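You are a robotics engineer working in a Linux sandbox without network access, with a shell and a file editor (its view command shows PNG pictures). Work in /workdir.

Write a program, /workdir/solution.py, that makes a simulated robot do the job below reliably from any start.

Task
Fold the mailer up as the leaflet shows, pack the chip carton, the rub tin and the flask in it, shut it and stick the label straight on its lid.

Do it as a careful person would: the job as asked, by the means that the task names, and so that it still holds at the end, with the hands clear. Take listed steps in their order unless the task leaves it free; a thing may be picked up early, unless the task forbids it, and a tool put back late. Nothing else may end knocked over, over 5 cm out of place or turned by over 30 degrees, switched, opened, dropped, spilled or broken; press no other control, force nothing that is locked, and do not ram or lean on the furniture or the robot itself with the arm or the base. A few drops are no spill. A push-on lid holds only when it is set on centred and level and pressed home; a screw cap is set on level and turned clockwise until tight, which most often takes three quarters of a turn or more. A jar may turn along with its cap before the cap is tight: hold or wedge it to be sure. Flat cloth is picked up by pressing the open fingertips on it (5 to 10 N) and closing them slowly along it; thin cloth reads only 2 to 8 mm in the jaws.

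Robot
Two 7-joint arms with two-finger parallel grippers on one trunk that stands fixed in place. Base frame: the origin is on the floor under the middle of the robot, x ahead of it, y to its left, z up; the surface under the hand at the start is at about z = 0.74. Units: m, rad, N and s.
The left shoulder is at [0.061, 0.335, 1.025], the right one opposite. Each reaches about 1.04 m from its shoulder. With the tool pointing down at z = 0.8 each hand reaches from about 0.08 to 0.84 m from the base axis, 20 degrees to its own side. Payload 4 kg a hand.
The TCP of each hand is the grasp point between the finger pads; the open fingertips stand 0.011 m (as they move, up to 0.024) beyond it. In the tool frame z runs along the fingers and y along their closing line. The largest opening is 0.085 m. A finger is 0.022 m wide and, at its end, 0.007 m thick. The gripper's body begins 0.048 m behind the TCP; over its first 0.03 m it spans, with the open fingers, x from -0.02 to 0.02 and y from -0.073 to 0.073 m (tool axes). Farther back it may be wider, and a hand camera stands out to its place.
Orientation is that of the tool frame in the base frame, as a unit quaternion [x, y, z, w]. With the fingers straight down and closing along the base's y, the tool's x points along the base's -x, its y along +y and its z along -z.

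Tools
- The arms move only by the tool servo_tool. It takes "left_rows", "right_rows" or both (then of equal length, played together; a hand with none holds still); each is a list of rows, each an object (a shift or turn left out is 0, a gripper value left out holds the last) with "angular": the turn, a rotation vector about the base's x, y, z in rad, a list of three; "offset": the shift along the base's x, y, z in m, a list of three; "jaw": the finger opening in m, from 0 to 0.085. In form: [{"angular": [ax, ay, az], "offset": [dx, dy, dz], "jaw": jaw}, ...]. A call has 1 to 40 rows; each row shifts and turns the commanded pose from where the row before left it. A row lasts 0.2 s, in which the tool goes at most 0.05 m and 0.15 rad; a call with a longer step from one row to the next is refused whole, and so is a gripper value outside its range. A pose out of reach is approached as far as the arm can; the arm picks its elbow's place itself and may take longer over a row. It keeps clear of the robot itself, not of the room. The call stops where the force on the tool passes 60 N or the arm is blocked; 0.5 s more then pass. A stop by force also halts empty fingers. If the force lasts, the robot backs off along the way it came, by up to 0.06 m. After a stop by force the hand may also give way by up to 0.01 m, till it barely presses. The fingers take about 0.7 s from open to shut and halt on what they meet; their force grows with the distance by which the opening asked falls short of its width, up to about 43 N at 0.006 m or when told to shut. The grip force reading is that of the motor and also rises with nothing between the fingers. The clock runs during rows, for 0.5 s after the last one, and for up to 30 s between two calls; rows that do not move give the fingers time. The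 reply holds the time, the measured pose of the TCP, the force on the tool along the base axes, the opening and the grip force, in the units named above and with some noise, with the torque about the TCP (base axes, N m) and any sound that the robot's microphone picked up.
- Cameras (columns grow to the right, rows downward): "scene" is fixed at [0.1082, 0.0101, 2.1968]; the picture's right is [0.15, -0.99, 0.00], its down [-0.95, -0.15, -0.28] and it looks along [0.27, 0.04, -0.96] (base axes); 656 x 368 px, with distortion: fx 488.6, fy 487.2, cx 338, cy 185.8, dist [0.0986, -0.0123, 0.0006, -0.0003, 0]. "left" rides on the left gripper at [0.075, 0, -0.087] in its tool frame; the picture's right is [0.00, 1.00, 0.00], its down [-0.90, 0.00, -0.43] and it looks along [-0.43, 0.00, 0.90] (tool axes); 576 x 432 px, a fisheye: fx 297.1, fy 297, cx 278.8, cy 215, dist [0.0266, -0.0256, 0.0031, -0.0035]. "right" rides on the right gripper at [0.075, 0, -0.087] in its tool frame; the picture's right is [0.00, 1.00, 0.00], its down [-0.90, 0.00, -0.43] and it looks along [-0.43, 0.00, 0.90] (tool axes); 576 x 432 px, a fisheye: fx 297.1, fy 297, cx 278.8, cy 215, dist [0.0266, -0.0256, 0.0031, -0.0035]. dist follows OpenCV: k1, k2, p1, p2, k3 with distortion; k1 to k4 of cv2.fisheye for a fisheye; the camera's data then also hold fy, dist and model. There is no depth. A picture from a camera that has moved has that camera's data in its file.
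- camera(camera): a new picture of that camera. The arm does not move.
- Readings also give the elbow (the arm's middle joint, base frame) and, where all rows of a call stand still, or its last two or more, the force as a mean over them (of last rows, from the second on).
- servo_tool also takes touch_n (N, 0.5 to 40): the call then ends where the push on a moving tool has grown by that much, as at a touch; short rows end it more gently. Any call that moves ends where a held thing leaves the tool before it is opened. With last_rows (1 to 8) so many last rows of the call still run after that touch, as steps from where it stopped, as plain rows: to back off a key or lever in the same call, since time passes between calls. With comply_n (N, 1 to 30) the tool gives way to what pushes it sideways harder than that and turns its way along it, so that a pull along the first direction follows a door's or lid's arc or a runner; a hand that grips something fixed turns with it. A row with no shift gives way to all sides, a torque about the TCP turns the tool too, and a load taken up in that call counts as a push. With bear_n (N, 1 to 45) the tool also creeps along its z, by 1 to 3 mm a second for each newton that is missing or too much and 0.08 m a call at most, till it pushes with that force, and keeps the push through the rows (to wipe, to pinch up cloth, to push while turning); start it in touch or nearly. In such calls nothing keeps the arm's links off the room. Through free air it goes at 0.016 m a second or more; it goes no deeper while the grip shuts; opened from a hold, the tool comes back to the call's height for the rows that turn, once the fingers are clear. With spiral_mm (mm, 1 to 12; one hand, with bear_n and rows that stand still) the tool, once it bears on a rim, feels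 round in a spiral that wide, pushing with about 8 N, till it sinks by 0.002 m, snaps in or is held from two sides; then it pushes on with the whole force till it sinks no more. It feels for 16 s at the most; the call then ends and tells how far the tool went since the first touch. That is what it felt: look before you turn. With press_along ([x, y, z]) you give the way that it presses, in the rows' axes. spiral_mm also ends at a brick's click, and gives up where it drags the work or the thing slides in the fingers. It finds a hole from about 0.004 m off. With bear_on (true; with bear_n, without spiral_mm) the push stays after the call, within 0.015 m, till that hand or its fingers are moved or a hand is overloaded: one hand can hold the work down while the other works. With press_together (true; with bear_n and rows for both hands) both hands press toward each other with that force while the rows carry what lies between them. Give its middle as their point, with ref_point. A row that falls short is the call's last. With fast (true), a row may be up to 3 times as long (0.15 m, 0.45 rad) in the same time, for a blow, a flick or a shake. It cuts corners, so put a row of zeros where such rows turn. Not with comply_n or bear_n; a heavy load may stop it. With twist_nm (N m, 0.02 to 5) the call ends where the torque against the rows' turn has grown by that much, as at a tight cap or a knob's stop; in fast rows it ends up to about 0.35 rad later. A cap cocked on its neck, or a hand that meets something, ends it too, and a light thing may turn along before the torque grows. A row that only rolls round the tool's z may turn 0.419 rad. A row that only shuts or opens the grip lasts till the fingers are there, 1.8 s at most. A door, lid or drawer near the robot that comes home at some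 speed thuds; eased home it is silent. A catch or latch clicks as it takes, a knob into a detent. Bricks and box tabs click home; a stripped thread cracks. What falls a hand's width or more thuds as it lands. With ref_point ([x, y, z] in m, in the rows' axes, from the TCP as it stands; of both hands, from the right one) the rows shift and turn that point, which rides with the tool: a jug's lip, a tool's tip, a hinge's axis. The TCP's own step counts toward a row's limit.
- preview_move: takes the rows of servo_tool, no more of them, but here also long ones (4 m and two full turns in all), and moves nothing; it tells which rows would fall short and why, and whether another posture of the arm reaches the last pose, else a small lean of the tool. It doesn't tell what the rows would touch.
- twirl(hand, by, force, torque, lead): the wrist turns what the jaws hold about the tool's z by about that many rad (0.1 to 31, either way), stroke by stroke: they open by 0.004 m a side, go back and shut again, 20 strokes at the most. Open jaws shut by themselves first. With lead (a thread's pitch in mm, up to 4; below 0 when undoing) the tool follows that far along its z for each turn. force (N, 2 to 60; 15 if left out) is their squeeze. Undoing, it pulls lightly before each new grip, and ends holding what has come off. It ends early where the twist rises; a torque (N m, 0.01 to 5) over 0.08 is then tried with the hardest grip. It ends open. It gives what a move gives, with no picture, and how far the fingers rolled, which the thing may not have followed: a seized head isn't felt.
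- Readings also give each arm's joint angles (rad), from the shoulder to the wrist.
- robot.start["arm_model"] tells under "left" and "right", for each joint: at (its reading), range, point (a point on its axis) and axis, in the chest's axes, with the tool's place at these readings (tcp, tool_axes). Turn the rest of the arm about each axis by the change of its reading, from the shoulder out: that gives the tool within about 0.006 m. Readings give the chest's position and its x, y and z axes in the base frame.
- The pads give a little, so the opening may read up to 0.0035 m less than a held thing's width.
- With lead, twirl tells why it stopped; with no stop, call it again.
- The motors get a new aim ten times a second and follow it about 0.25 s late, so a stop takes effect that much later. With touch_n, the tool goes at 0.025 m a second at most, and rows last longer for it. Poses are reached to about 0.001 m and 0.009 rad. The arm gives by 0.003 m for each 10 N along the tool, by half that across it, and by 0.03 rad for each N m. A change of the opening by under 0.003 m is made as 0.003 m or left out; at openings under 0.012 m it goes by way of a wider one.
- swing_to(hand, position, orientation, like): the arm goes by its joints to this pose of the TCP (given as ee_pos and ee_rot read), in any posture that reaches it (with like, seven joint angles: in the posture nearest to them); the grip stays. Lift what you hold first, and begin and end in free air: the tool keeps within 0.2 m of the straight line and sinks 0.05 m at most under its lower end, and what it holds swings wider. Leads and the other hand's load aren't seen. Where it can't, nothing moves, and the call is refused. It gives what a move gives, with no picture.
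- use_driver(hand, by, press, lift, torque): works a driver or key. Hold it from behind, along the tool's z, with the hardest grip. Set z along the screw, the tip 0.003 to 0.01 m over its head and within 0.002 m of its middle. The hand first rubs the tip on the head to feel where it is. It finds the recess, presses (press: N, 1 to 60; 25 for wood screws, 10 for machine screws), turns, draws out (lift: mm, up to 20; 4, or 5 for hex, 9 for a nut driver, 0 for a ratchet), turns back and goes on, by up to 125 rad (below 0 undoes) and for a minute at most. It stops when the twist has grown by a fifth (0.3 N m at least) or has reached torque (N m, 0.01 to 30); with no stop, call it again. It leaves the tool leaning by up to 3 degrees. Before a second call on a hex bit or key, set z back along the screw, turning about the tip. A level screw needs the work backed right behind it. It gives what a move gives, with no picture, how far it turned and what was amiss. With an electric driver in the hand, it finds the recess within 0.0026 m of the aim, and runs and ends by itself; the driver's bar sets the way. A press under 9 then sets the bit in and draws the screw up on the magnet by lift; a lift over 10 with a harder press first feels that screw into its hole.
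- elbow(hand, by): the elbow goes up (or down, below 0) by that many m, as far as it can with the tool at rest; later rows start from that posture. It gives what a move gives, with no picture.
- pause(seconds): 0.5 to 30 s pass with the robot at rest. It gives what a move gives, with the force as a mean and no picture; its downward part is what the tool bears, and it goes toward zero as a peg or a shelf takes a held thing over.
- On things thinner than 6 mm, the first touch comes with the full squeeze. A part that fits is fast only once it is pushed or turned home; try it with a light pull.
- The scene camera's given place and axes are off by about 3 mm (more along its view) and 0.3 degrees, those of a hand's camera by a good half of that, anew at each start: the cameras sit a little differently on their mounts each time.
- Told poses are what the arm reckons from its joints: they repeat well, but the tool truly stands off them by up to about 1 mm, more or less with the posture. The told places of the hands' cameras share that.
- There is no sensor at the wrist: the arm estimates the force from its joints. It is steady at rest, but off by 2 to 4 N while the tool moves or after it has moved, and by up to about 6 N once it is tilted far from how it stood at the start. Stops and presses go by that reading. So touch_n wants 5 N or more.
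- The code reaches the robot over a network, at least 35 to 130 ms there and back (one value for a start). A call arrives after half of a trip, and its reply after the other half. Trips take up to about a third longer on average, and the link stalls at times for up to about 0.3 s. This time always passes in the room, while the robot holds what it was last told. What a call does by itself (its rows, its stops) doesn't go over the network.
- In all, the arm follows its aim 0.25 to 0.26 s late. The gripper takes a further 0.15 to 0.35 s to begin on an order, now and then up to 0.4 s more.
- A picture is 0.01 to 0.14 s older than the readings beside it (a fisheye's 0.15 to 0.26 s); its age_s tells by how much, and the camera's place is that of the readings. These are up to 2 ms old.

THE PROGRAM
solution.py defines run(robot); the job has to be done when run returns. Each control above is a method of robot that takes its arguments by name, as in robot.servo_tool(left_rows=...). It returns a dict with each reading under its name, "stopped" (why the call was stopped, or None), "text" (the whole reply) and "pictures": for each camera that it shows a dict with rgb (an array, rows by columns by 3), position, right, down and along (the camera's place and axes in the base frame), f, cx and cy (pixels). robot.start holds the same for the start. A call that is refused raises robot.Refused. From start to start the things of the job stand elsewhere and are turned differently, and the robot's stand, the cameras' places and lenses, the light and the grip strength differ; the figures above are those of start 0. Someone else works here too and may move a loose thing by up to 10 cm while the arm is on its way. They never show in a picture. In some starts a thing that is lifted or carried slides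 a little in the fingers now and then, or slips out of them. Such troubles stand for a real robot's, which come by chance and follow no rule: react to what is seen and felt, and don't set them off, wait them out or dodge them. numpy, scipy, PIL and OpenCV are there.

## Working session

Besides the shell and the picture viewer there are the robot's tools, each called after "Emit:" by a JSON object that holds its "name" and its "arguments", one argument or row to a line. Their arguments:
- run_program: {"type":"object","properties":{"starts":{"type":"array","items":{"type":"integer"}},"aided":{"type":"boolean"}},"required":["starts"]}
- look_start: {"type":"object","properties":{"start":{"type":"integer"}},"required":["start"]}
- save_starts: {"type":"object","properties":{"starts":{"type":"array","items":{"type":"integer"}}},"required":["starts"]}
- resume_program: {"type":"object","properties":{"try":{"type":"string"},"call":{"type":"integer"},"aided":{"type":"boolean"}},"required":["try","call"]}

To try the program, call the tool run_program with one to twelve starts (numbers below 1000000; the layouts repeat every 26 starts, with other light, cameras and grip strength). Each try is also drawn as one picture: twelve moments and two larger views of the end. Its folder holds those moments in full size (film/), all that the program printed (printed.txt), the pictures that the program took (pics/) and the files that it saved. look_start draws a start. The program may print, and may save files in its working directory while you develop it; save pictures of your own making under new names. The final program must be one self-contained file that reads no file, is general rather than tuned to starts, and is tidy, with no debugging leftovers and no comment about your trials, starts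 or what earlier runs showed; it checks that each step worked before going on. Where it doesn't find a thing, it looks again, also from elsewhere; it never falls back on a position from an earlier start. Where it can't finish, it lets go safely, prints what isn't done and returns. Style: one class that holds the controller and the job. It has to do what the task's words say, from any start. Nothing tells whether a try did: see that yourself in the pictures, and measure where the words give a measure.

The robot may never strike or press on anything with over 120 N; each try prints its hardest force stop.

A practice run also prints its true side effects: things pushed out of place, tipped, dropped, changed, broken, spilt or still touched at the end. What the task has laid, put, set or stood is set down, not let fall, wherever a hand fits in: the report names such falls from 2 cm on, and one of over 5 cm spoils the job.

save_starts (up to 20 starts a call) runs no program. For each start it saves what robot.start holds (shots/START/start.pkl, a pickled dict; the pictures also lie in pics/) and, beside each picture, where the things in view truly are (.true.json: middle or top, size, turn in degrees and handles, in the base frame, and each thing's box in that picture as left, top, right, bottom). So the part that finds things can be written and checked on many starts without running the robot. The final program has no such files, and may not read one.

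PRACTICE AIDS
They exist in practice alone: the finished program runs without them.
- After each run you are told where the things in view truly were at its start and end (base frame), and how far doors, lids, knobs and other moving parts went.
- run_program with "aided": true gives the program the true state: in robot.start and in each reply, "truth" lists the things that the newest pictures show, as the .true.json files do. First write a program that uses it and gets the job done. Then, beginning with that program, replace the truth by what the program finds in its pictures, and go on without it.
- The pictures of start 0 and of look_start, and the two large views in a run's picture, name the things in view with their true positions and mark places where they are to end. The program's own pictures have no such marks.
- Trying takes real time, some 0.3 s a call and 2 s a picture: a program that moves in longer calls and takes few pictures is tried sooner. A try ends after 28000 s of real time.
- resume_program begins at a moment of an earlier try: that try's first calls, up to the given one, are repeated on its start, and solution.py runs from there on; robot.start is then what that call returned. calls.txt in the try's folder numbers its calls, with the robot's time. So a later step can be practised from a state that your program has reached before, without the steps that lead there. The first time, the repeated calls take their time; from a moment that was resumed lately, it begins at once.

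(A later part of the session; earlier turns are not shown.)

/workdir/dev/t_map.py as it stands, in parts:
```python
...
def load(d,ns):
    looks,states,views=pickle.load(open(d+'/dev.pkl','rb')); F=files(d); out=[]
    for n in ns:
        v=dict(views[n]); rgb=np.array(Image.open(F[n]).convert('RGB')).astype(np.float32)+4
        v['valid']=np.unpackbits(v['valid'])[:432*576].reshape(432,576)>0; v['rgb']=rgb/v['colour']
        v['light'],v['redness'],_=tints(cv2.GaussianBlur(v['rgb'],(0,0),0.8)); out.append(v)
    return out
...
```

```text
truly, at the start (base frame, m): mailer middle [0.442, -0.174, 0.741], turned -111.0 degrees; chip carton middle [0.55, 0.311, 0.748], turned 117.0 degrees; mailer inside top [0.446, -0.175, 0.743], turned -111.0 degrees; rub tin middle [0.454, 0.132, 0.748], turned 119.0 degrees; flask middle [0.615, 0.155, 0.748], turned -140.0 degrees; label middle [0.663, -0.434, 0.815], turned -125.0 degrees; mailer right back ear middle [0.485, -0.321, 0.741], turned to 0.0 degrees (shut 90.0, open 0.0); mailer back wall middle [0.53, -0.208, 0.741], turned to -0.0 degrees (shut 90.0, open 0.0); mailer right lid wing middle [0.575, -0.348, 0.741], turned to 0.0 degrees (shut 90.0, open 0.0); mailer right outer wall middle [0.393, -0.299, 0.741], turned to -0.0 degrees (shut 90.0, open 0.0); mailer lid middle [0.617, -0.242, 0.741], turned to -0.0 degrees (shut 90.0, open 0.0); mailer right wall top middle [0.379, -0.335, 0.741], turned to 0.0 degrees (shut 90.0, open 0.0); mailer right inner wall middle [0.365, -0.37, 0.741], turned to 0.0 degrees (shut 90.0, open 0.0); mailer left inner wall middle [0.519, 0.023, 0.741], turned to 0.0 degrees (shut 90.0, open 0.0); mailer tuck flap middle [0.7, -0.275, 0.741], turned to -0.0 degrees (shut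 90.0, open 0.0); mailer left wall top middle [0.505, -0.013, 0.741], turned to 0.0 degrees (shut 90.0, open 0.0)
truly, at the end (base frame, m): label middle [0.534, 0.072, 0.812], turned -91.0 degrees; mailer left wall top middle [0.534, 0.195, 0.813], turned to 87.2 degrees (shut 90.0, open 0.0); mailer right wall top middle [0.532, 0.005, 0.812], turned to 93.8 degrees (shut 90.0, open 0.0); mailer left outer wall middle [0.534, 0.199, 0.777], turned to 89.6 degrees (shut 90.0, open 0.0); mailer right outer wall middle [0.532, 0.002, 0.777], turned to 89.6 degrees (shut 90.0, open 0.0); mailer left inner wall middle [0.534, 0.192, 0.778], turned to 92.3 degrees (shut 90.0, open 0.0); mailer right inner wall middle [0.532, 0.009, 0.777], turned to 85.6 degrees (shut 90.0, open 0.0); mailer left lid wing middle [0.535, 0.185, 0.784], turned to 95.2 degrees (shut 90.0, open 0.0); mailer right lid wing middle [0.534, 0.017, 0.784], turned to 97.3 degrees (shut 90.0, open 0.0); mailer lid middle [0.533, 0.1, 0.81], turned to 91.5 degrees (shut 90.0, open 0.0); mailer front wall middle [0.473, 0.101, 0.777], turned to 89.4 degrees (shut 90.0, open 0.0); mailer back wall middle [0.591, 0.1, 0.777], turned to 90.8 degrees (shut 90.0, open 0.0); label feeder middle [0.692, -0.454, 0.777], turned -125.0 degrees
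truly, parts that move: mailer right back ear turns from 90 (shut) to 0 (open) degrees: 0 at the start, -66.1 to 151.9 on the way, 89.5 at the end; mailer back wall turns from 90 (shut) to 0 (open) degrees: -0 at the start, -0 to 159 on the way, 90.8 at the end; mailer right lid wing turns from 90 (shut) to 0 (open) degrees: 0 at the start, 0 to 167.4 on the way, 97.3 at the end; mailer right outer wall turns from 90 (shut) to 0 (open) degrees: -0 at the start, -0 to 90.3 on the way, 89.6 at the end; mailer lid turns from 90 (shut) to 0 (open) degrees: -0 at the start, -0.9 to 91.5 on the way, 91.5 at the end; mailer right wall top turns from 90 (shut) to 0 (open) degrees: 0 at the start, -0.9 to 99.3 on the way, 93.8 at the end; mailer right inner wall turns from 90 (shut) to 0 (open) degrees: 0 at the start, 0 to 100.8 on the way, 85.6 at the end; mailer left inner wall turns from 90 (shut) to 0 (open) degrees: 0 at the start, 0 to 111.3 on the way, 92.3 at the end

start 528: the program ran to its end; ended at 1125 s after 529 calls; force stops 0; side effects: none; picture: runs/074_start528/film.png
truly, at the start (base frame, m): mailer middle [0.512, 0.032, 0.741], turned -93.0 degrees; chip carton middle [0.442, 0.451, 0.748], turned -140.0 degrees; mailer inside top [0.516, 0.032, 0.743], turned -93.0 degrees; rub tin middle [0.57, 0.509, 0.748], turned 16.0 degrees; flask middle [0.675, 0.237, 0.748], turned 16.0 degrees; label middle [0.459, -0.294, 0.815], turned -82.0 degrees; mailer right front ear middle [0.413, -0.084, 0.741], turned to -0.0 degrees (shut 90.0, open 0.0); mailer front wall middle [0.418, 0.037, 0.741], turned to 0.0 degrees (shut 90.0, open 0.0); mailer right outer wall middle [0.505, -0.102, 0.741], turned to -0.0 degrees (shut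 90.0, open 0.0); mailer right wall top middle [0.503, -0.141, 0.741], turned to 0.0 degrees (shut 90.0, open 0.0); mailer right inner wall middle [0.501, -0.179, 0.741], turned to 0.0 degrees (shut 90.0, open 0.0); mailer left inner wall middle [0.523, 0.243, 0.741], turned to 0.0 degrees (shut 90.0, open 0.0); mailer left front ear middle [0.425, 0.158, 0.741], turned to -0.0 degrees (shut 90.0, open 0.0); mailer right back ear middle [0.599, -0.094, 0.741], turned to 0.0 degrees (shut 90.0, open 0.0); label feeder middle [0.494, -0.289, 0.777], turned -82.0 degrees; mailer left wall top middle [0.521, 0.205, 0.741], turned to 0.0 degrees (shut 90.0, open 0.0)
truly, at the end (base frame, m): label middle [0.532, 0.077, 0.812], turned -90.0 degrees; label feeder middle [0.494, -0.289, 0.777], turned -82.0 degrees; mailer left wall top middle [0.529, 0.196, 0.813], turned to 85.5 degrees (shut 90.0, open 0.0); mailer right wall top middle [0.529, 0.006, 0.812], turned to 90.4 degrees (shut 90.0, open 0.0); mailer left outer wall middle [0.529, 0.2, 0.777], turned to 89.6 degrees (shut 90.0, open 0.0); mailer right outer wall middle [0.529, 0.003, 0.777], turned to 89.6 degrees (shut 90.0, open 0.0); mailer left inner wall middle [0.529, 0.192, 0.778], turned to 93.9 degrees (shut 90.0, open 0.0); mailer right inner wall middle [0.529, 0.01, 0.777], turned to 89.0 degrees (shut 90.0, open 0.0); mailer left lid wing middle [0.531, 0.186, 0.784], turned to 94.4 degrees (shut 90.0, open 0.0); mailer right lid wing middle [0.53, 0.017, 0.784], turned to 96.5 degrees (shut 90.0, open 0.0); mailer lid middle [0.53, 0.101, 0.81], turned to 91.5 degrees (shut 90.0, open 0.0); mailer front wall middle [0.47, 0.101, 0.777], turned to 89.4 degrees (shut 90.0, open 0.0); mailer tuck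 flap middle [0.473, 0.101, 0.776], turned to 88.1 degrees (shut 90.0, open 0.0); mailer back wall middle [0.588, 0.101, 0.777], turned to 90.8 degrees (shut 90.0, open 0.0)
truly, parts that move: mailer right front ear turns from 90 (shut) to 0 (open) degrees: -0 at the start, -65 to 153.4 on the way, 89.5 at the end; mailer front wall turns from 90 (shut) to 0 (open) degrees: 0 at the start, 0 to 159.4 on the way, 89.4 at the end; mailer right outer wall turns from 90 (shut) to 0 (open) degrees: -0 at the start, -1.6 to 90.3 on the way, 89.6 at the end; mailer right wall top turns from 90 (shut) to 0 (open) degrees: 0 at the start, -0.9 to 98.8 on the way, 90.4 at the end; mailer right inner wall turns from 90 (shut) to 0 (open) degrees: 0 at the start, 0 to 108.7 on the way, 89 at the end; mailer left inner wall turns from 90 (shut) to 0 (open) degrees: 0 at the start, 0 to 131.2 on the way, 93.9 at the end; mailer left front ear turns from 90 (shut) to 0 (open) degrees: -0 at the start, -65 to 151.9 on the way, 89.5 at the end; mailer right back ear turns from 90 (shut) to 0 (open) degrees: 0 at the start, -63.2 to 149.1 on the way, 89.5 at the end

start 529: the program ran to its end; ended at 1233 s after 561 calls; force stops 0; side effects: none; picture: runs/074_start529/film.png
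truly, at the start (base frame, m): mailer middle [0.371, 0.014, 0.741], turned -92.0 degrees; chip carton middle [0.377, 0.425, 0.748], turned -9.0 degrees; mailer inside top [0.375, 0.014, 0.743], turned -92.0 degrees; rub tin middle [0.531, 0.402, 0.748], turned 166.0 degrees; flask middle [0.634, 0.226, 0.748], turned -114.0 degrees; label middle [0.373, -0.331, 0.815], turned -89.0 degrees; mailer back wall middle [0.466, 0.011, 0.741], turned to -0.0 degrees (shut 90.0, open 0.0); mailer right back ear middle [0.461, -0.11, 0.741], turned to 0.0 degrees (shut 90.0, open 0.0); mailer lid middle [0.558, 0.008, 0.741], turned to -0.0 degrees (shut 90.0, open 0.0); mailer right lid wing middle [0.555, -0.105, 0.741], turned to 0.0 degrees (shut 90.0, open 0.0); mailer right outer wall middle [0.367, -0.12, 0.741], turned to -0.0 degrees (shut 90.0, open 0.0); mailer right wall top middle [0.366, -0.159, 0.741], turned to 0.0 degrees (shut 90.0, open 0.0); mailer left back ear middle [0.467, 0.132, 0.741], turned to 0.0 degrees (shut 90.0, open 0.0); mailer right inner wall middle [0.365, -0.197, 0.741], turned to 0.0 degrees (shut 90.0, open 0.0); mailer left inner wall middle [0.377, 0.225, 0.741], turned to 0.0 degrees (shut 90.0, open 0.0); mailer front wall middle [0.277, 0.016, 0.741], turned to -0.0 degrees (shut 90.0, open 0.0)
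truly, at the end (base frame, m): mailer middle [0.536, 0.1, 0.741], turned -90.0 degrees; label middle [0.536, 0.076, 0.812], turned -91.0 degrees; mailer right wall top middle [0.535, 0.005, 0.813], turned to 86.1 degrees (shut 90.0, open 0.0); label feeder middle [0.408, -0.33, 0.777], turned -89.0 degrees; mailer left wall top middle [0.536, 0.196, 0.813], turned to 89.4 degrees (shut 90.0, open 0.0); mailer right outer wall middle [0.535, 0.002, 0.777], turned to 89.6 degrees (shut 90.0, open 0.0); mailer left outer wall middle [0.536, 0.199, 0.777], turned to 89.6 degrees (shut 90.0, open 0.0); mailer right inner wall middle [0.535, 0.009, 0.778], turned to 93.3 degrees (shut 90.0, open 0.0); mailer left inner wall middle [0.536, 0.192, 0.778], turned to 90.0 degrees (shut 90.0, open 0.0); mailer right lid wing middle [0.537, 0.016, 0.784], turned to 96.7 degrees (shut 90.0, open 0.0); mailer left lid wing middle [0.538, 0.184, 0.784], turned to 97.6 degrees (shut 90.0, open 0.0); mailer lid middle [0.536, 0.1, 0.81], turned to 91.5 degrees (shut 90.0, open 0.0); mailer front wall middle [0.476, 0.101, 0.777], turned to 89.4 degrees (shut 90.0, open 0.0); mailer tuck flap middle [0.479, 0.101, 0.776], turned to 88.1 degrees (shut 90.0, open 0.0); mailer back wall middle [0.594, 0.1, 0.777], turned to 90.8 degrees (shut 90.0, open 0.0)
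truly, parts that move: mailer back wall turns from 90 (shut) to 0 (open) degrees: -0 at the start, -0 to 158.6 on the way, 90.8 at the end; mailer right back ear turns from 90 (shut) to 0 (open) degrees: 0 at the start, -66.4 to 152.4 on the way, 89.5 at the end; mailer lid turns from 90 (shut) to 0 (open) degrees: -0 at the start, -1 to 91.5 on the way, 91.5 at the end; mailer right lid wing turns from 90 (shut) to 0 (open) degrees: 0 at the start, 0 to 166.6 on the way, 96.7 at the end; mailer right outer wall turns from 90 (shut) to 0 (open) degrees: -0 at the start, -1.4 to 90.3 on the way, 89.6 at the end; mailer right wall top turns from 90 (shut) to 0 (open) degrees: 0 at the start, -0.8 to 99.1 on the way, 86.1 at the end; mailer left back ear turns from 90 (shut) to 0 (open) degrees: 0 at the start, -66.4 to 149.4 on the way, 89.5 at the end; mailer right inner wall turns from 90 (shut) to 0 (open) degrees: 0 at the start, 0 to 101.3 on the way, 93.3 at the end
Trying to pack the rub tin: stopped in row 12 (left hand): the held thing left the tool; the commanded pose is now the measured one

start 530: the program ran to its end; ended at 1234 s after 573 calls; force stops 0; side effects: none; picture: runs/074_start530/film.png
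truly, at the start (base frame, m): mailer middle [0.454, 0.074, 0.741], turned -116.0 degrees; chip carton middle [0.509, 0.464, 0.748], turned 92.0 degrees; mailer inside top [0.458, 0.073, 0.743], turned -116.0 degrees; rub tin middle [0.403, 0.466, 0.748], turned 129.0 degrees; flask middle [0.606, 0.438, 0.748], turned -115.0 degrees; label middle [0.504, -0.267, 0.815], turned -84.0 degrees; mailer right outer wall middle [0.395, -0.046, 0.741], turned to -0.0 degrees (shut 90.0, open 0.0); mailer right front ear middle [0.317, 0.007, 0.741], turned to -0.0 degrees (shut 90.0, open 0.0); mailer right wall top middle [0.378, -0.081, 0.741], turned to 0.0 degrees (shut 90.0, open 0.0); mailer front wall middle [0.37, 0.116, 0.741], turned to 0.0 degrees (shut 90.0, open 0.0); mailer right inner wall middle [0.361, -0.115, 0.741], turned to 0.0 degrees (shut 90.0, open 0.0); mailer right back ear middle [0.484, -0.076, 0.741], turned to 0.0 degrees (shut 90.0, open 0.0); mailer left inner wall middle [0.548, 0.264, 0.741], turned to 0.0 degrees (shut 90.0, open 0.0); mailer back wall middle [0.539, 0.032, 0.741], turned to -0.0 degrees (shut 90.0, open 0.0); mailer left wall top middle [0.531, 0.229, 0.741], turned to 0.0 degrees (shut 90.0, open 0.0); mailer left front ear middle [0.425, 0.224, 0.741], turned to -0.0 degrees (shut 90.0, open 0.0)
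truly, at the end (base frame, m): label middle [0.531, 0.075, 0.812], turned -89.0 degrees; label feeder middle [0.539, -0.263, 0.777], turned -84.0 degrees; mailer left wall top middle [0.53, 0.197, 0.812], turned to 91.7 degrees (shut 90.0, open 0.0); mailer right wall top middle [0.532, 0.006, 0.813], turned to 84.5 degrees (shut 90.0, open 0.0); mailer left outer wall middle [0.53, 0.2, 0.777], turned to 89.6 degrees (shut 90.0, open 0.0); mailer right outer wall middle [0.532, 0.003, 0.777], turned to 89.6 degrees (shut 90.0, open 0.0); mailer left inner wall middle [0.53, 0.193, 0.777], turned to 87.7 degrees (shut 90.0, open 0.0); mailer right inner wall middle [0.532, 0.01, 0.778], turned to 94.9 degrees (shut 90.0, open 0.0); mailer right lid wing middle [0.534, 0.017, 0.784], turned to 94.5 degrees (shut 90.0, open 0.0); mailer lid middle [0.532, 0.102, 0.81], turned to 91.5 degrees (shut 90.0, open 0.0); mailer front wall middle [0.472, 0.101, 0.777], turned to 89.4 degrees (shut 90.0, open 0.0); mailer tuck flap middle [0.475, 0.101, 0.776], turned to 88.1 degrees (shut 90.0, open 0.0); mailer back wall middle [0.59, 0.102, 0.777], turned to 90.8 degrees (shut 90.0, open 0.0)
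truly, parts that move: mailer right outer wall turns from 90 (shut) to 0 (open) degrees: -0 at the start, -1.3 to 90.4 on the way, 89.6 at the end; mailer right front ear turns from 90 (shut) to 0 (open) degrees: -0 at the start, -62.6 to 153.2 on the way, 89.5 at the end; mailer right wall top turns from 90 (shut) to 0 (open) degrees: 0 at the start, -1 to 86.1 on the way, 84.5 at the end; mailer front wall turns from 90 (shut) to 0 (open) degrees: 0 at the start, -0.1 to 158.6 on the way, 89.4 at the end; mailer right inner wall turns from 90 (shut) to 0 (open) degrees: 0 at the start, -0.1 to 126.7 on the way, 94.9 at the end; mailer right back ear turns from 90 (shut) to 0 (open) degrees: 0 at the start, -69.8 to 151.7 on the way, 89.5 at the end; mailer left inner wall turns from 90 (shut) to 0 (open) degrees: 0 at the start, 0 to 110.5 on the way, 87.7 at the end; mailer back wall turns from 90 (shut) to 0 (open) degrees: -0 at the start, -0 to 160.5 on the way, 90.8 at the end
Trying to roll the left side over: the left side isn't between the fingers

start 531: the program ran to its end; ended at 1160 s after 547 calls; force stops 0; side effects: none; picture: runs/074_start531/film.png
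truly, at the start (base frame, m): mailer middle [0.462, 0.023, 0.741], turned -74.0 degrees; chip carton middle [0.461, 0.544, 0.748], turned 4.0 degrees; mailer inside top [0.466, 0.024, 0.743], turned -74.0 degrees; rub tin middle [0.331, 0.313, 0.748], turned -78.0 degrees; flask middle [0.625, 0.29, 0.748], turned 23.0 degrees; label middle [0.526, -0.292, 0.815], turned -117.0 degrees; mailer front wall middle [0.372, -0.003, 0.741], turned to 0.0 degrees (shut 90.0, open 0.0); mailer right front ear middle [0.406, -0.119, 0.741], turned to -0.0 degrees (shut 90.0, open 0.0); mailer left front ear middle [0.339, 0.114, 0.741], turned to -0.0 degrees (shut 90.0, open 0.0); mailer right outer wall middle [0.499, -0.106, 0.741], turned to -0.0 degrees (shut 90.0, open 0.0); mailer left outer wall middle [0.426, 0.152, 0.741], turned to -0.0 degrees (shut 90.0, open 0.0); mailer right wall top middle [0.51, -0.143, 0.741], turned to 0.0 degrees (shut 90.0, open 0.0); mailer back wall middle [0.553, 0.049, 0.741], turned to -0.0 degrees (shut 90.0, open 0.0); mailer left inner wall middle [0.404, 0.226, 0.741], turned to 0.0 degrees (shut 90.0, open 0.0); mailer left wall top middle [0.415, 0.189, 0.741], turned to 0.0 degrees (shut 90.0, open 0.0); mailer right back ear middle [0.585, -0.068, 0.741], turned to 0.0 degrees (shut 90.0, open 0.0)
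truly, at the end (base frame, m): label middle [0.534, 0.074, 0.812], turned -90.0 degrees; label feeder middle [0.557, -0.308, 0.777], turned -117.0 degrees; mailer right wall top middle [0.532, 0.005, 0.813], turned to 89.6 degrees (shut 90.0, open 0.0); mailer left wall top middle [0.533, 0.195, 0.813], turned to 90.1 degrees (shut 90.0, open 0.0); mailer right outer wall middle [0.532, 0.001, 0.777], turned to 89.6 degrees (shut 90.0, open 0.0); mailer left outer wall middle [0.533, 0.198, 0.777], turned to 89.6 degrees (shut 90.0, open 0.0); mailer right inner wall middle [0.532, 0.008, 0.778], turned to 89.9 degrees (shut 90.0, open 0.0); mailer right lid wing middle [0.534, 0.016, 0.784], turned to 96.1 degrees (shut 90.0, open 0.0); mailer left inner wall middle [0.533, 0.191, 0.778], turned to 89.3 degrees (shut 90.0, open 0.0); mailer left lid wing middle [0.535, 0.184, 0.784], turned to 96.0 degrees (shut 90.0, open 0.0); mailer lid middle [0.533, 0.1, 0.81], turned to 91.5 degrees (shut 90.0, open 0.0); mailer front wall middle [0.473, 0.1, 0.777], turned to 89.4 degrees (shut 90.0, open 0.0); mailer tuck flap middle [0.476, 0.1, 0.776], turned to 88.1 degrees (shut 90.0, open 0.0); mailer back wall middle [0.591, 0.099, 0.777], turned to 90.8 degrees (shut 90.0, open 0.0); leaflet middle [0.879, 0.008, 0.873], turned -93.0 degrees
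truly, parts that move: mailer front wall turns from 90 (shut) to 0 (open) degrees: 0 at the start, 0 to 160.3 on the way, 89.4 at the end; mailer right front ear turns from 90 (shut) to 0 (open) degrees: -0 at the start, -68.9 to 151.5 on the way, 89.5 at the end; mailer left front ear turns from 90 (shut) to 0 (open) degrees: -0 at the start, -68.9 to 150 on the way, 89.5 at the end; mailer right outer wall turns from 90 (shut) to 0 (open) degrees: -0 at the start, -2 to 90.3 on the way, 89.6 at the end; mailer left outer wall turns from 90 (shut) to 0 (open) degrees: -0 at the start, -0 to 90.3 on the way, 89.6 at the end; mailer right wall top turns from 90 (shut) to 0 (open) degrees: 0 at the start, -0.9 to 99.5 on the way, 89.6 at the end; mailer back wall turns from 90 (shut) to 0 (open) degrees: -0 at the start, -0 to 160.7 on the way, 90.8 at the end; mailer left inner wall turns from 90 (shut) to 0 (open) degrees: 0 at the start, 0 to 106.3 on the way, 89.3 at the end

start 532: the program ran to its end; ended at 1293 s after 602 calls; force stops 0; side effects: none; picture: runs/074_start532/film.png
truly, at the start (base frame, m): mailer middle [0.522, -0.122, 0.741], turned 128.0 degrees; chip carton middle [0.414, 0.208, 0.748], turned 55.0 degrees; mailer inside top [0.519, -0.125, 0.743], turned 128.0 degrees; rub tin middle [0.291, 0.163, 0.748], turned 93.0 degrees; flask middle [0.604, 0.177, 0.748], turned 173.0 degrees; label middle [0.419, -0.484, 0.815], turned -79.0 degrees; mailer right front ear middle [0.52, 0.031, 0.741], turned to -0.0 degrees (shut 90.0, open 0.0); mailer back wall middle [0.448, -0.181, 0.741], turned to -0.0 degrees (shut 90.0, open 0.0); mailer right inner wall middle [0.391, 0.043, 0.741], turned to 0.0 degrees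 (shut 90.0, open 0.0); mailer lid middle [0.375, -0.238, 0.741], turned to -0.0 degrees (shut 90.0, open 0.0); mailer right wall top middle [0.415, 0.013, 0.741], turned to 0.0 degrees (shut 90.0, open 0.0); mailer right back ear middle [0.374, -0.085, 0.741], turned to 0.0 degrees (shut 90.0, open 0.0); mailer right outer wall middle [0.439, -0.017, 0.741], turned to -0.0 degrees (shut 90.0, open 0.0); mailer right lid wing middle [0.304, -0.149, 0.741], turned to 0.0 degrees (shut 90.0, open 0.0); mailer left back ear middle [0.524, -0.275, 0.741], turned to 0.0 degrees (shut 90.0, open 0.0); mailer left lid wing middle [0.445, -0.328, 0.741], turned to 0.0 degrees (shut 90.0, open 0.0)
truly, at the end (base frame, m): label middle [0.536, 0.076, 0.812], turned -92.0 degrees; mailer left wall top middle [0.541, 0.197, 0.813], turned to 87.8 degrees (shut 90.0, open 0.0); mailer right wall top middle [0.534, 0.007, 0.813], turned to 85.9 degrees (shut 90.0, open 0.0); mailer left outer wall middle [0.541, 0.2, 0.777], turned to 89.6 degrees (shut 90.0, open 0.0); mailer right outer wall middle [0.534, 0.003, 0.777], turned to 89.6 degrees (shut 90.0, open 0.0); mailer left inner wall middle [0.541, 0.193, 0.778], turned to 91.6 degrees (shut 90.0, open 0.0); mailer right inner wall middle [0.534, 0.011, 0.778], turned to 93.5 degrees (shut 90.0, open 0.0); mailer left lid wing middle [0.542, 0.186, 0.784], turned to 96.2 degrees (shut 90.0, open 0.0); mailer right lid wing middle [0.536, 0.017, 0.784], turned to 94.4 degrees (shut 90.0, open 0.0); mailer lid middle [0.538, 0.102, 0.81], turned to 91.5 degrees (shut 90.0, open 0.0); mailer front wall middle [0.478, 0.104, 0.777], turned to 89.4 degrees (shut 90.0, open 0.0); mailer tuck flap middle [0.481, 0.104, 0.776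], turned to 88.1 degrees (shut 90.0, open 0.0); label feeder middle [0.458, -0.485, 0.777], turned -84.0 degrees; mailer back wall middle [0.596, 0.1, 0.777], turned to 90.8 degrees (shut 90.0, open 0.0); leaflet middle [0.857, -0.151, 0.873], turned -92.0 degrees; tumbler middle [0.88, 0.42, 0.786], turned -50.0 degrees
truly, parts that move: mailer right front ear turns from 90 (shut) to 0 (open) degrees: -0 at the start, -63.9 to 155.3 on the way, 89.5 at the end; mailer back wall turns from 90 (shut) to 0 (open) degrees: -0 at the start, -0 to 159.1 on the way, 90.8 at the end; mailer right inner wall turns from 90 (shut) to 0 (open) degrees: 0 at the start, -1.4 to 129.2 on the way, 93.5 at the end; mailer lid turns from 90 (shut) to 0 (open) degrees: -0 at the start, -1.3 to 91.5 on the way, 91.5 at the end; mailer right wall top turns from 90 (shut) to 0 (open) degrees: 0 at the start, -1.9 to 87.5 on the way, 85.9 at the end; mailer right back ear turns from 90 (shut) to 0 (open) degrees: 0 at the start, -66.1 to 150.9 on the way, 89.5 at the end; mailer right outer wall turns from 90 (shut) to 0 (open) degrees: -0 at the start, -0.1 to 90.4 on the way, 89.6 at the end; mailer right lid wing turns from 90 (shut) to 0 (open) degrees: 0 at the start, 0 to 164.6 on the way, 94.4 at the end

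start 536: the program ran to its end; ended at 1205 s after 559 calls; force stops 0; side effects: none; picture: runs/074_start536/film.png
truly, at the start (base frame, m): mailer middle [0.449, -0.054, 0.741], turned -55.0 degrees; chip carton middle [0.421, 0.408, 0.748], turned -88.0 degrees; mailer inside top [0.452, -0.052, 0.743], turned -55.0 degrees; rub tin middle [0.314, 0.234, 0.748], turned 13.0 degrees; flask middle [0.485, 0.285, 0.748], turned 155.0 degrees; label middle [0.425, -0.351, 0.815], turned -121.0 degrees; mailer right outer wall middle [0.525, -0.164, 0.741], turned to -0.0 degrees (shut 90.0, open 0.0); mailer right wall top middle [0.547, -0.196, 0.741], turned to 0.0 degrees (shut 90.0, open 0.0); mailer right inner wall middle [0.569, -0.228, 0.741], turned to 0.0 degrees (shut 90.0, open 0.0); mailer right front ear middle [0.441, -0.207, 0.741], turned to -0.0 degrees (shut 90.0, open 0.0); mailer right back ear middle [0.594, -0.101, 0.741], turned to 0.0 degrees (shut 90.0, open 0.0); mailer front wall middle [0.371, -0.108, 0.741], turned to 0.0 degrees (shut 90.0, open 0.0); mailer back wall middle [0.527, 0.0, 0.741], turned to -0.0 degrees (shut 90.0, open 0.0); label feeder middle [0.455, -0.369, 0.777], turned -121.0 degrees; mailer right lid wing middle [0.668, -0.041, 0.741], turned to 0.0 degrees (shut 90.0, open 0.0); mailer lid middle [0.603, 0.052, 0.741], turned to -0.0 degrees (shut 90.0, open 0.0)
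truly, at the end (base frame, m): mailer middle [0.535, 0.099, 0.741], turned -91.0 degrees; label middle [0.534, 0.07, 0.812], turned -90.0 degrees; mailer right wall top middle [0.534, 0.004, 0.813], turned to 89.7 degrees (shut 90.0, open 0.0); mailer left wall top middle [0.536, 0.194, 0.813], turned to 88.2 degrees (shut 90.0, open 0.0); label feeder middle [0.455, -0.369, 0.777], turned -121.0 degrees; mailer right outer wall middle [0.534, 0.0, 0.777], turned to 89.6 degrees (shut 90.0, open 0.0); mailer left outer wall middle [0.536, 0.197, 0.777], turned to 89.6 degrees (shut 90.0, open 0.0); mailer right inner wall middle [0.534, 0.008, 0.778], turned to 89.8 degrees (shut 90.0, open 0.0); mailer left inner wall middle [0.536, 0.19, 0.778], turned to 91.2 degrees (shut 90.0, open 0.0); mailer right lid wing middle [0.536, 0.015, 0.784], turned to 97.4 degrees (shut 90.0, open 0.0); mailer left lid wing middle [0.538, 0.184, 0.784], turned to 94.7 degrees (shut 90.0, open 0.0); mailer lid middle [0.536, 0.099, 0.81], turned to 91.5 degrees (shut 90.0, open 0.0); mailer front wall middle [0.476, 0.1, 0.777], turned to 89.4 degrees (shut 90.0, open 0.0); mailer tuck flap middle [0.479, 0.1, 0.776], turned to 88.1 degrees (shut 90.0, open 0.0); mailer back wall middle [0.594, 0.098, 0.777], turned to 90.8 degrees (shut 90.0, open 0.0); leaflet middle [0.907, -0.026, 0.873], turned -89.0 degrees
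truly, parts that move: mailer right outer wall turns from 90 (shut) to 0 (open) degrees: -0 at the start, -0.2 to 90.3 on the way, 89.6 at the end; mailer right wall top turns from 90 (shut) to 0 (open) degrees: 0 at the start, -0.9 to 99.7 on the way, 89.7 at the end; mailer right inner wall turns from 90 (shut) to 0 (open) degrees: 0 at the start, 0 to 109.6 on the way, 89.8 at the end; mailer right front ear turns from 90 (shut) to 0 (open) degrees: -0 at the start, -71.2 to 153.1 on the way, 89.5 at the end; mailer right back ear turns from 90 (shut) to 0 (open) degrees: 0 at the start, -69.7 to 151.8 on the way, 89.5 at the end; mailer front wall turns from 90 (shut) to 0 (open) degrees: 0 at the start, 0 to 161.1 on the way, 89.4 at the end; mailer back wall turns from 90 (shut) to 0 (open) degrees: -0 at the start, -0.1 to 160.3 on the way, 90.8 at the end; mailer right lid wing turns from 90 (shut) to 0 (open) degrees: 0 at the start, 0 to 168.6 on the way, 97.4 at the end
Trying to move the flask aside: stopped in row 5 (left hand): the held thing left the tool; the commanded pose is now the measured one

start 537: the program ran to its end; ended at 1146 s after 514 calls; force stops 0; side effects: none; picture: runs/074_start537/film.png
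truly, at the start (base frame, m): mailer middle [0.435, 0.029, 0.741], turned -86.0 degrees; chip carton middle [0.531, 0.374, 0.748], turned 33.0 degrees; mailer inside top [0.439, 0.03, 0.743], turned -86.0 degrees; rub tin middle [0.609, 0.51, 0.748], turned 135.0 degrees; flask middle [0.698, 0.334, 0.748], turned 78.0 degrees; label middle [0.462, -0.363, 0.815], turned -58.0 degrees; mailer right outer wall middle [0.445, -0.104, 0.741], turned to -0.0 degrees (shut 90.0, open 0.0); mailer right wall top middle [0.448, -0.143, 0.741], turned to 0.0 degrees (shut 90.0, open 0.0); mailer right back ear middle [0.537, -0.085, 0.741], turned to 0.0 degrees (shut 90.0, open 0.0); mailer right front ear middle [0.351, -0.099, 0.741], turned to -0.0 degrees (shut 90.0, open 0.0); mailer right inner wall middle [0.451, -0.181, 0.741], turned to 0.0 degrees (shut 90.0, open 0.0); mailer back wall middle [0.529, 0.037, 0.741], turned to -0.0 degrees (shut 90.0, open 0.0); mailer front wall middle [0.341, 0.022, 0.741], turned to -0.0 degrees (shut 90.0, open 0.0); mailer right lid wing middle [0.63, -0.07, 0.741], turned to 0.0 degrees (shut 90.0, open 0.0); mailer lid middle [0.622, 0.044, 0.741], turned to -0.0 degrees (shut 90.0, open 0.0); mailer left inner wall middle [0.419, 0.24, 0.741], turned to 0.0 degrees (shut 90.0, open 0.0)
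truly, at the end (base frame, m): mailer middle [0.534, 0.102, 0.741], turned -90.0 degrees; label middle [0.533, 0.075, 0.812], turned -90.0 degrees; label feeder middle [0.492, -0.344, 0.777], turned -58.0 degrees; mailer right wall top middle [0.533, 0.006, 0.813], turned to 89.0 degrees (shut 90.0, open 0.0); mailer left wall top middle [0.534, 0.197, 0.813], turned to 87.8 degrees (shut 90.0, open 0.0); mailer right outer wall middle [0.533, 0.003, 0.777], turned to 89.6 degrees (shut 90.0, open 0.0); mailer left outer wall middle [0.534, 0.2, 0.777], turned to 89.6 degrees (shut 90.0, open 0.0); mailer right inner wall middle [0.533, 0.01, 0.778], turned to 90.5 degrees (shut 90.0, open 0.0); mailer left inner wall middle [0.534, 0.193, 0.778], turned to 91.6 degrees (shut 90.0, open 0.0); mailer right lid wing middle [0.535, 0.018, 0.784], turned to 97.2 degrees (shut 90.0, open 0.0); mailer left lid wing middle [0.536, 0.186, 0.784], turned to 94.6 degrees (shut 90.0, open 0.0); mailer lid middle [0.534, 0.102, 0.81], turned to 91.5 degrees (shut 90.0, open 0.0); mailer front wall middle [0.474, 0.102, 0.777], turned to 89.4 degrees (shut 90.0, open 0.0); mailer tuck flap middle [0.477, 0.102, 0.776], turned to 88.1 degrees (shut 90.0, open 0.0); mailer back wall middle [0.592, 0.101, 0.777], turned to 90.8 degrees (shut 90.0, open 0.0)
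truly, parts that move: mailer right outer wall turns from 90 (shut) to 0 (open) degrees: -0 at the start, -1.8 to 90.3 on the way, 89.6 at the end; mailer right wall top turns from 90 (shut) to 0 (open) degrees: 0 at the start, -0.9 to 98.5 on the way, 89 at the end; mailer right back ear turns from 90 (shut) to 0 (open) degrees: 0 at the start, -64.8 to 149 on the way, 89.5 at the end; mailer right front ear turns from 90 (shut) to 0 (open) degrees: -0 at the start, -64.8 to 154.2 on the way, 89.5 at the end; mailer right inner wall turns from 90 (shut) to 0 (open) degrees: 0 at the start, 0 to 110.7 on the way, 90.5 at the end; mailer back wall turns from 90 (shut) to 0 (open) degrees: -0 at the start, -0 to 158 on the way, 90.8 at the end; mailer front wall turns from 90 (shut) to 0 (open) degrees: -0 at the start, -0 to 158.8 on the way, 89.4 at the end; mailer right lid wing turns from 90 (shut) to 0 (open) degrees: 0 at the start, 0 to 167.3 on the way, 97.2 at the end

start 542: the program ran to its end; ended at 1184 s after 555 calls; force stops 0; side effects: none; picture: runs/074_start542/film.png
truly, at the start (base frame, m): mailer middle [0.435, 0.08, 0.741], turned -69.0 degrees; chip carton middle [0.465, 0.398, 0.748], turned -160.0 degrees; mailer inside top [0.439, 0.082, 0.743], turned -69.0 degrees; rub tin middle [0.362, 0.528, 0.748], turned -98.0 degrees; flask middle [0.65, 0.38, 0.748], turned -18.0 degrees; label middle [0.619, -0.288, 0.815], turned -129.0 degrees; mailer right front ear middle [0.391, -0.066, 0.741], turned to -0.0 degrees (shut 90.0, open 0.0); mailer front wall middle [0.347, 0.047, 0.741], turned to 0.0 degrees (shut 90.0, open 0.0); mailer right outer wall middle [0.482, -0.045, 0.741], turned to -0.0 degrees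 (shut 90.0, open 0.0); mailer right wall top middle [0.496, -0.082, 0.741], turned to 0.0 degrees (shut 90.0, open 0.0); mailer right inner wall middle [0.51, -0.117, 0.741], turned to 0.0 degrees (shut 90.0, open 0.0); mailer left lid wing middle [0.57, 0.253, 0.741], turned to 0.0 degrees (shut 90.0, open 0.0); mailer right back ear middle [0.565, -0.001, 0.741], turned to 0.0 degrees (shut 90.0, open 0.0); mailer left front ear middle [0.305, 0.161, 0.741], turned to -0.0 degrees (shut 90.0, open 0.0); mailer back wall middle [0.524, 0.114, 0.741], turned to -0.0 degrees (shut 90.0, open 0.0); mailer left back ear middle [0.479, 0.227, 0.741], turned to 0.0 degrees (shut 90.0, open 0.0)
truly, at the end (base frame, m): mailer middle [0.533, 0.101, 0.741], turned -91.0 degrees; label middle [0.535, 0.075, 0.812], turned -90.0 degrees; mailer right wall top middle [0.532, 0.006, 0.813], turned to 88.7 degrees (shut 90.0, open 0.0); mailer left wall top middle [0.535, 0.196, 0.813], turned to 84.7 degrees (shut 90.0, open 0.0); label feeder middle [0.647, -0.31, 0.777], turned -129.0 degrees; mailer right outer wall middle [0.532, 0.002, 0.777], turned to 89.6 degrees (shut 90.0, open 0.0); mailer left outer wall middle [0.535, 0.199, 0.777], turned to 89.6 degrees (shut 90.0, open 0.0); mailer right inner wall middle [0.532, 0.009, 0.778], turned to 90.7 degrees (shut 90.0, open 0.0); mailer left inner wall middle [0.535, 0.192, 0.778], turned to 94.7 degrees (shut 90.0, open 0.0); mailer right lid wing middle [0.533, 0.017, 0.784], turned to 96.7 degrees (shut 90.0, open 0.0); mailer left lid wing middle [0.536, 0.185, 0.784], turned to 96.4 degrees (shut 90.0, open 0.0); mailer lid middle [0.534, 0.101, 0.81], turned to 91.5 degrees (shut 90.0, open 0.0); mailer front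 wall middle [0.474, 0.102, 0.777], turned to 89.4 degrees (shut 90.0, open 0.0); mailer tuck flap middle [0.477, 0.102, 0.776], turned to 88.1 degrees (shut 90.0, open 0.0); mailer back wall middle [0.592, 0.1, 0.777], turned to 90.8 degrees (shut 90.0, open 0.0)
truly, parts that move: mailer right front ear turns from 90 (shut) to 0 (open) degrees: -0 at the start, -63.7 to 151.4 on the way, 89.5 at the end; mailer front wall turns from 90 (shut) to 0 (open) degrees: 0 at the start, 0 to 159 on the way, 89.4 at the end; mailer right outer wall turns from 90 (shut) to 0 (open) degrees: -0 at the start, -0.5 to 90.3 on the way, 89.6 at the end; mailer right wall top turns from 90 (shut) to 0 (open) degrees: 0 at the start, -0.8 to 99.4 on the way, 88.7 at the end; mailer right inner wall turns from 90 (shut) to 0 (open) degrees: 0 at the start, 0 to 111.8 on the way, 90.7 at the end; mailer left lid wing turns from 90 (shut) to 0 (open) degrees: 0 at the start, 0 to 166.2 on the way, 96.4 at the end; mailer right back ear turns from 90 (shut) to 0 (open) degrees: 0 at the start, -66.4 to 150.6 on the way, 89.5 at the end; mailer left front ear turns from 90 (shut) to 0 (open) degrees: -0 at the start, -63.7 to 151.5 on the way, 89.5 at the end
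```

```bash
cd /workdir/dev; ./S -b 074 | grep -v "left the tool; the commanded" | grep -v "^[0-9].*left the tool" | cut -c1-200 | grep -v "NOTE label" | head -70; ./P 074 | cut -c1-220 | head -50
```

```text
# 074_start521
 END 1138s
# 074_start522
 END 1218s
# 074_start526
 END 1142s
# 074_start527
 END 1194s
# 074_start528
 END 1125s
# 074_start529
 END 1233s
# 074_start530
roll the left side over @182 396.3s TROUBLE the left side isn't between the fingers
 END 1234s
# 074_start531
 END 1160s
# 074_start532
 END 1293s
# 074_start536
 END 1205s
# 074_start537
 END 1146s
# 074_start542
 END 1184s
74_start521 carton(0,4,11 y-1 t0) tin(0,4,27 y0 t0) flask(-3,1,43 y1 t0)
74_start522 carton(2,6,11 y-1 t0) tin(-0,5,27 y-2 t0) flask(2,6,43 y-2 t0)
74_start526 carton(0,1,11 y-1 t0) tin(1,3,27 y1 t0) flask(-1,1,43 y0 t0)
74_start527 carton(1,5,11 y0 t0) tin(-0,6,27 y1 t0) flask(1,3,43 y1 t0)
74_start528 carton(0,3,11 y0 t0) tin(0,11,27 y0 t0) flask(0,7,43 y0 t0)
74_start529 carton(2,8,11 y0 t0) tin(-1,1,27 y-1 t0) flask(0,5,43 y2 t0)
74_start530 carton(-1,4,11 y1 t0) tin(-1,6,27 y-1 t0) flask(-3,1,43 y0 t0)
74_start531 carton(0,4,11 y-2 t0) tin(-1,4,27 y-1 t0) flask(-1,5,43 y-1 t0)
74_start532 carton(-1,6,11 y-1 t0) tin(-0,7,27 y0 t0) flask(-0,7,43 y-1 t0)
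74_start536 carton(-0,4,11 y0 t0) tin(-1,2,27 y-1 t0) flask(-2,3,43 y1 t0)
74_start537 carton(1,4,11 y-1 t0) tin(3,7,27 y-1 t0) flask(1,5,43 y0 t0)
74_start542 carton(-0,6,11 y0 t0) tin(1,5,27 y-2 t0) flask(-0,2,43 y2 t0)
```

View /workdir/runs/074_start529/film.png

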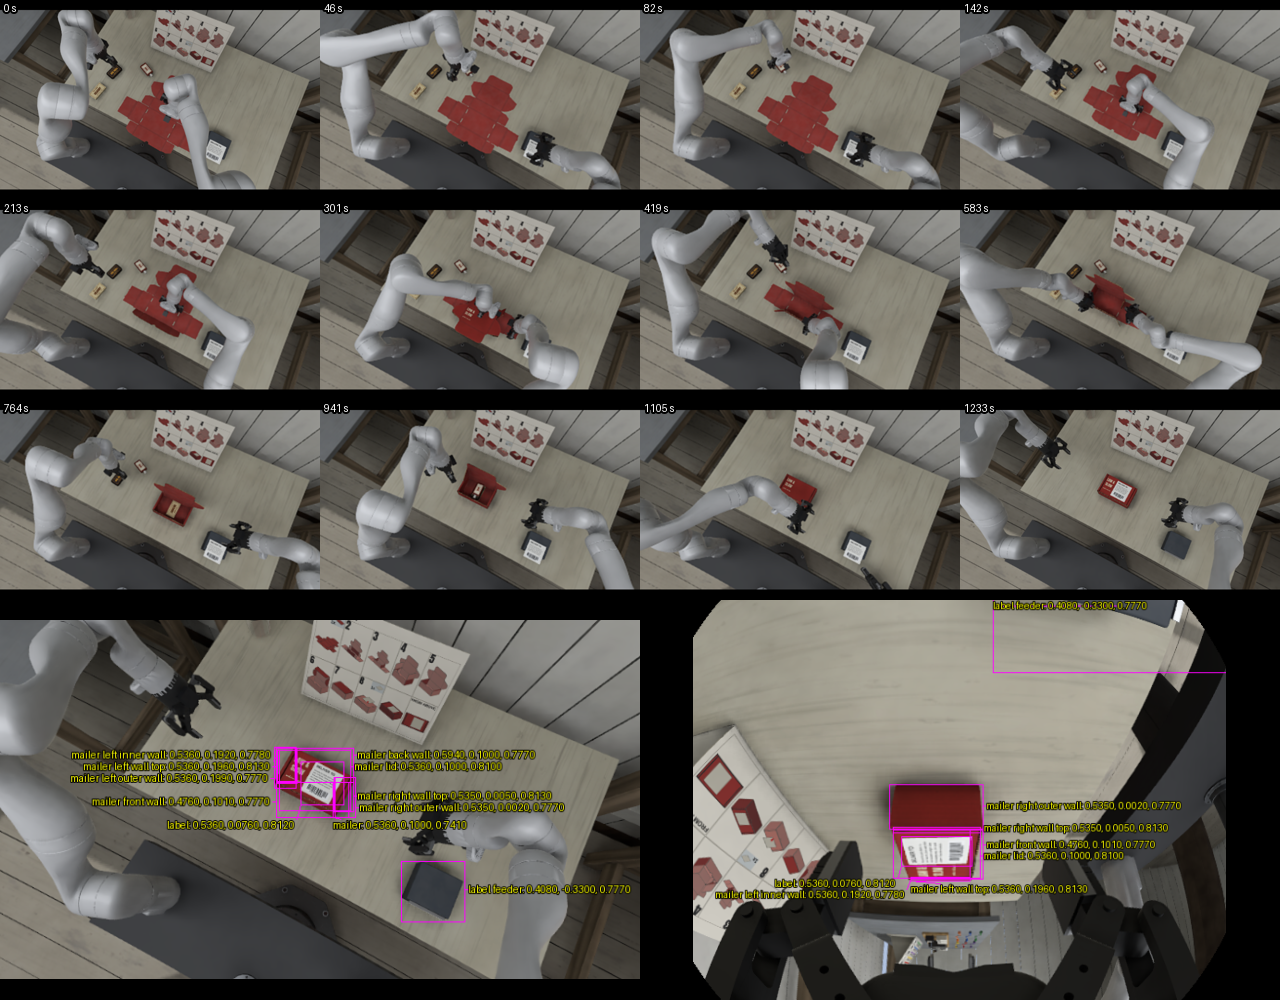

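```bash
cd /workdir; ls pics | head -40; ls runs/074_start529/film | head -20; cat dev/R2; dev/R2 074 | cut -c1-200 | head -30
```

```text
a.png
all0.png
all1.png
all2.png
b.png
grip.png
grip2.png
m.png
tiles.png
00_0s.png
01_46s.png
02_82s.png
03_142s.png
04_213s.png
05_301s.png
06_419s.png
07_583s.png
08_764s.png
09_941s.png
10_1105s.png
11_1233s.png
#!/usr/bin/env python
"""R2 runprefix... : the seating, by cycle: opening, force, state at the end of each"""
import sys,glob,re
for p in sys.argv[1:]:
  for d in sorted(glob.glob('/workdir/runs/%s*'%p)):
    st={}; cur=None; out=[]
    for l in open(d+'/log.txt'):
        if l.startswith('==') or l.startswith('END'):
            if cur: out.append(' '.join(cur))
            cur=[l.split()[3][0].upper()] if 'roll the' in l else None; pk=None; first=True
            if cur: s=l.split()[3][0]
        if l[0].isdigit():
            for k,v in re.findall(r'(\w+)=(-?\d+)',l): st[k]=v
            if cur and ('roll_side' in l or 'seat' in l):
                f=re.search(s+r'\((\S+?),(\S+?),(\S+?)\) F\((\S+?),\S+,(-?\d+)\) o(\S+)',l)
                if not f: continue
                now='%s/%s'%tuple(st.get(s+k,'0') for k in('wt','iw')); F=int(f.group(5)); txt='%s u%s z%s F%s,%d o%s'%(now,f.group(1).lstrip('-'),f.group(3),f.group(4),F,f.group(6))
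                if 'seat' in l and first: cur.append('['+prev+']'); first=False
                prev=now+' o'+f.group(6)
                if 'click' in l: cur.append(txt+'*'); pk=None; out.append(' '.join(cur)); cur=None
                elif F>36: pk=txt
                elif pk and F<20: cur.append(pk+';'); pk=None
    print(d.split('/')[-1].replace('start',''),' | '.join(out)[:330])
074_521 L [69/111 o9.6] 69/111 u94 z13 F-4,37 o10.4; 69/109 u94 z12 F-6,46 o10.4; 81/99 u94 z12 F2,11 o9.6* | R [70/110 o9.6] 81/99 u94 z16 F5,4 o9.6*
074_522 L [69/111 o9.1] 69/111 u92 z12 F-10,48 o11.2; 81/100 u93 z12 F-5,11 o9.7* | R [76/105 o9.1] 80/100 u94 z17 F-2,1 o9.7*
074_526 L [69/111 o9.1] 69/109 u94 z12 F-8,52 o11.3; 81/100 u94 z12 F-4,13 o9.1* | R 80/100 u94 z21 F1,0 o9.1*
074_527 L [69/110 o9.2] 80/100 u93 z12 F-3,18 o9.6* | R 80/101 u93 z24 F-1,4 o11.5*
074_528 L [58/122 o9.2] 80/100 u93 z12 F-1,26 o10.1* | R [78/102 o9.2] 81/100 u93 z14 F0,1 o10.5*
074_529 L [71/109 o9.2] 80/99 u94 z12 F1,7 o10.0* | R 80/101 u94 z24 F2,4 o11.5*
074_530 L | L [69/109 o9.1] 80/100 u93 z13 F3,8 o9.5* | R [57/122 o9.1] 69/109 u92 z12 F12,44 o11.2; 81/99 u93 z12 F6,16 o9.5*
074_531 L [74/106 o9.4] 79/99 u93 z12 F-0,8 o10.5* | R 80/99 u94 z19 F2,2 o12.1*
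074_532 L [73/107 o9.1] 82/99 u95 z11 F-3,12 o9.1* | R [58/122 o9.1] 83/97 u94 z11 F-1,31 o9.7*
074_536 L [69/110 o9.3] 80/100 u93 z12 F0,8 o9.6* | R [69/110 o9.3] 80/100 u93 z16 F1,4 o9.6*
074_537 L [69/113 o9.2] 81/99 u94 z12 F-4,14 o9.2* | R [69/110 o9.2] 80/100 u93 z12 F3,12 o9.6*
074_542 L [70/110 o9.2] 79/101 u93 z13 F-5,16 o9.6* | R [69/112 o9.2] 79/100 u94 z12 F0,6 o10.4*
```

```bash
cd /workdir; python - <<'E'
import json,glob,numpy as np,cv2
from PIL import Image
# the scene picture with the largest leaflet
ims=[]
for s in (0,5,11,16):
    t=json.load(open(glob.glob('shots/%d/pics/*scene.true.json'%s)[0]))
    t=t if isinstance(t,list) else t.get('things',t)
    for x in t:
        if 'leaflet' in x['name']:
            b=[v for k,v in x.items() if 'box' in k][0]; print(s,b)
            im=Image.open(glob.glob('shots/%d/pics/*scene.png'%s)[0]).crop(b); ims.append(im.resize((640,int(640*im.height/im.width)),Image.LANCZOS))
E
ls runs | head -8; ls runs/00[1-3]*/ | head -30
```

```text
003_start0
004_start0
005_start8
006_start8
007_start8
008_start8
009_start8
010_start8
calls.txt
film
film.png
pic1.pkl
pic10.pkl
pic11.pkl
pic2.pkl
pic3.pkl
pic4.pkl
pic5.pkl
pic6.pkl
pic7.pkl
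pic8.pkl
pic9.pkl
pics
printed.txt
solution.py
```

```bash
cd /workdir; ls runs/003_start0/pics; python - <<'E'
import glob
from PIL import Image
fs=sorted(glob.glob('/workdir/runs/003_start0/pics/*.png'))[:12]
W=Image.new('RGB',(4*400,3*300))
for i,f in enumerate(fs): W.paste(Image.open(f).resize((400,300)),(i%4*400,i//4*300))
W.save('/workdir/pics/m.png')
E
```

```text
000_left.json
000_left.png
000_right.json
000_right.png
000_scene.json
000_scene.png
004_scene.json
004_scene.png
006_right.json
006_right.png
008_right.json
008_right.png
011_right.json
011_right.png
013_right.json
013_right.png
015_right.json
015_right.png
017_right.json
017_right.png
019_right.json
019_right.png
022_right.json
022_right.png
024_right.json
024_right.png
027_right.json
027_right.png
```

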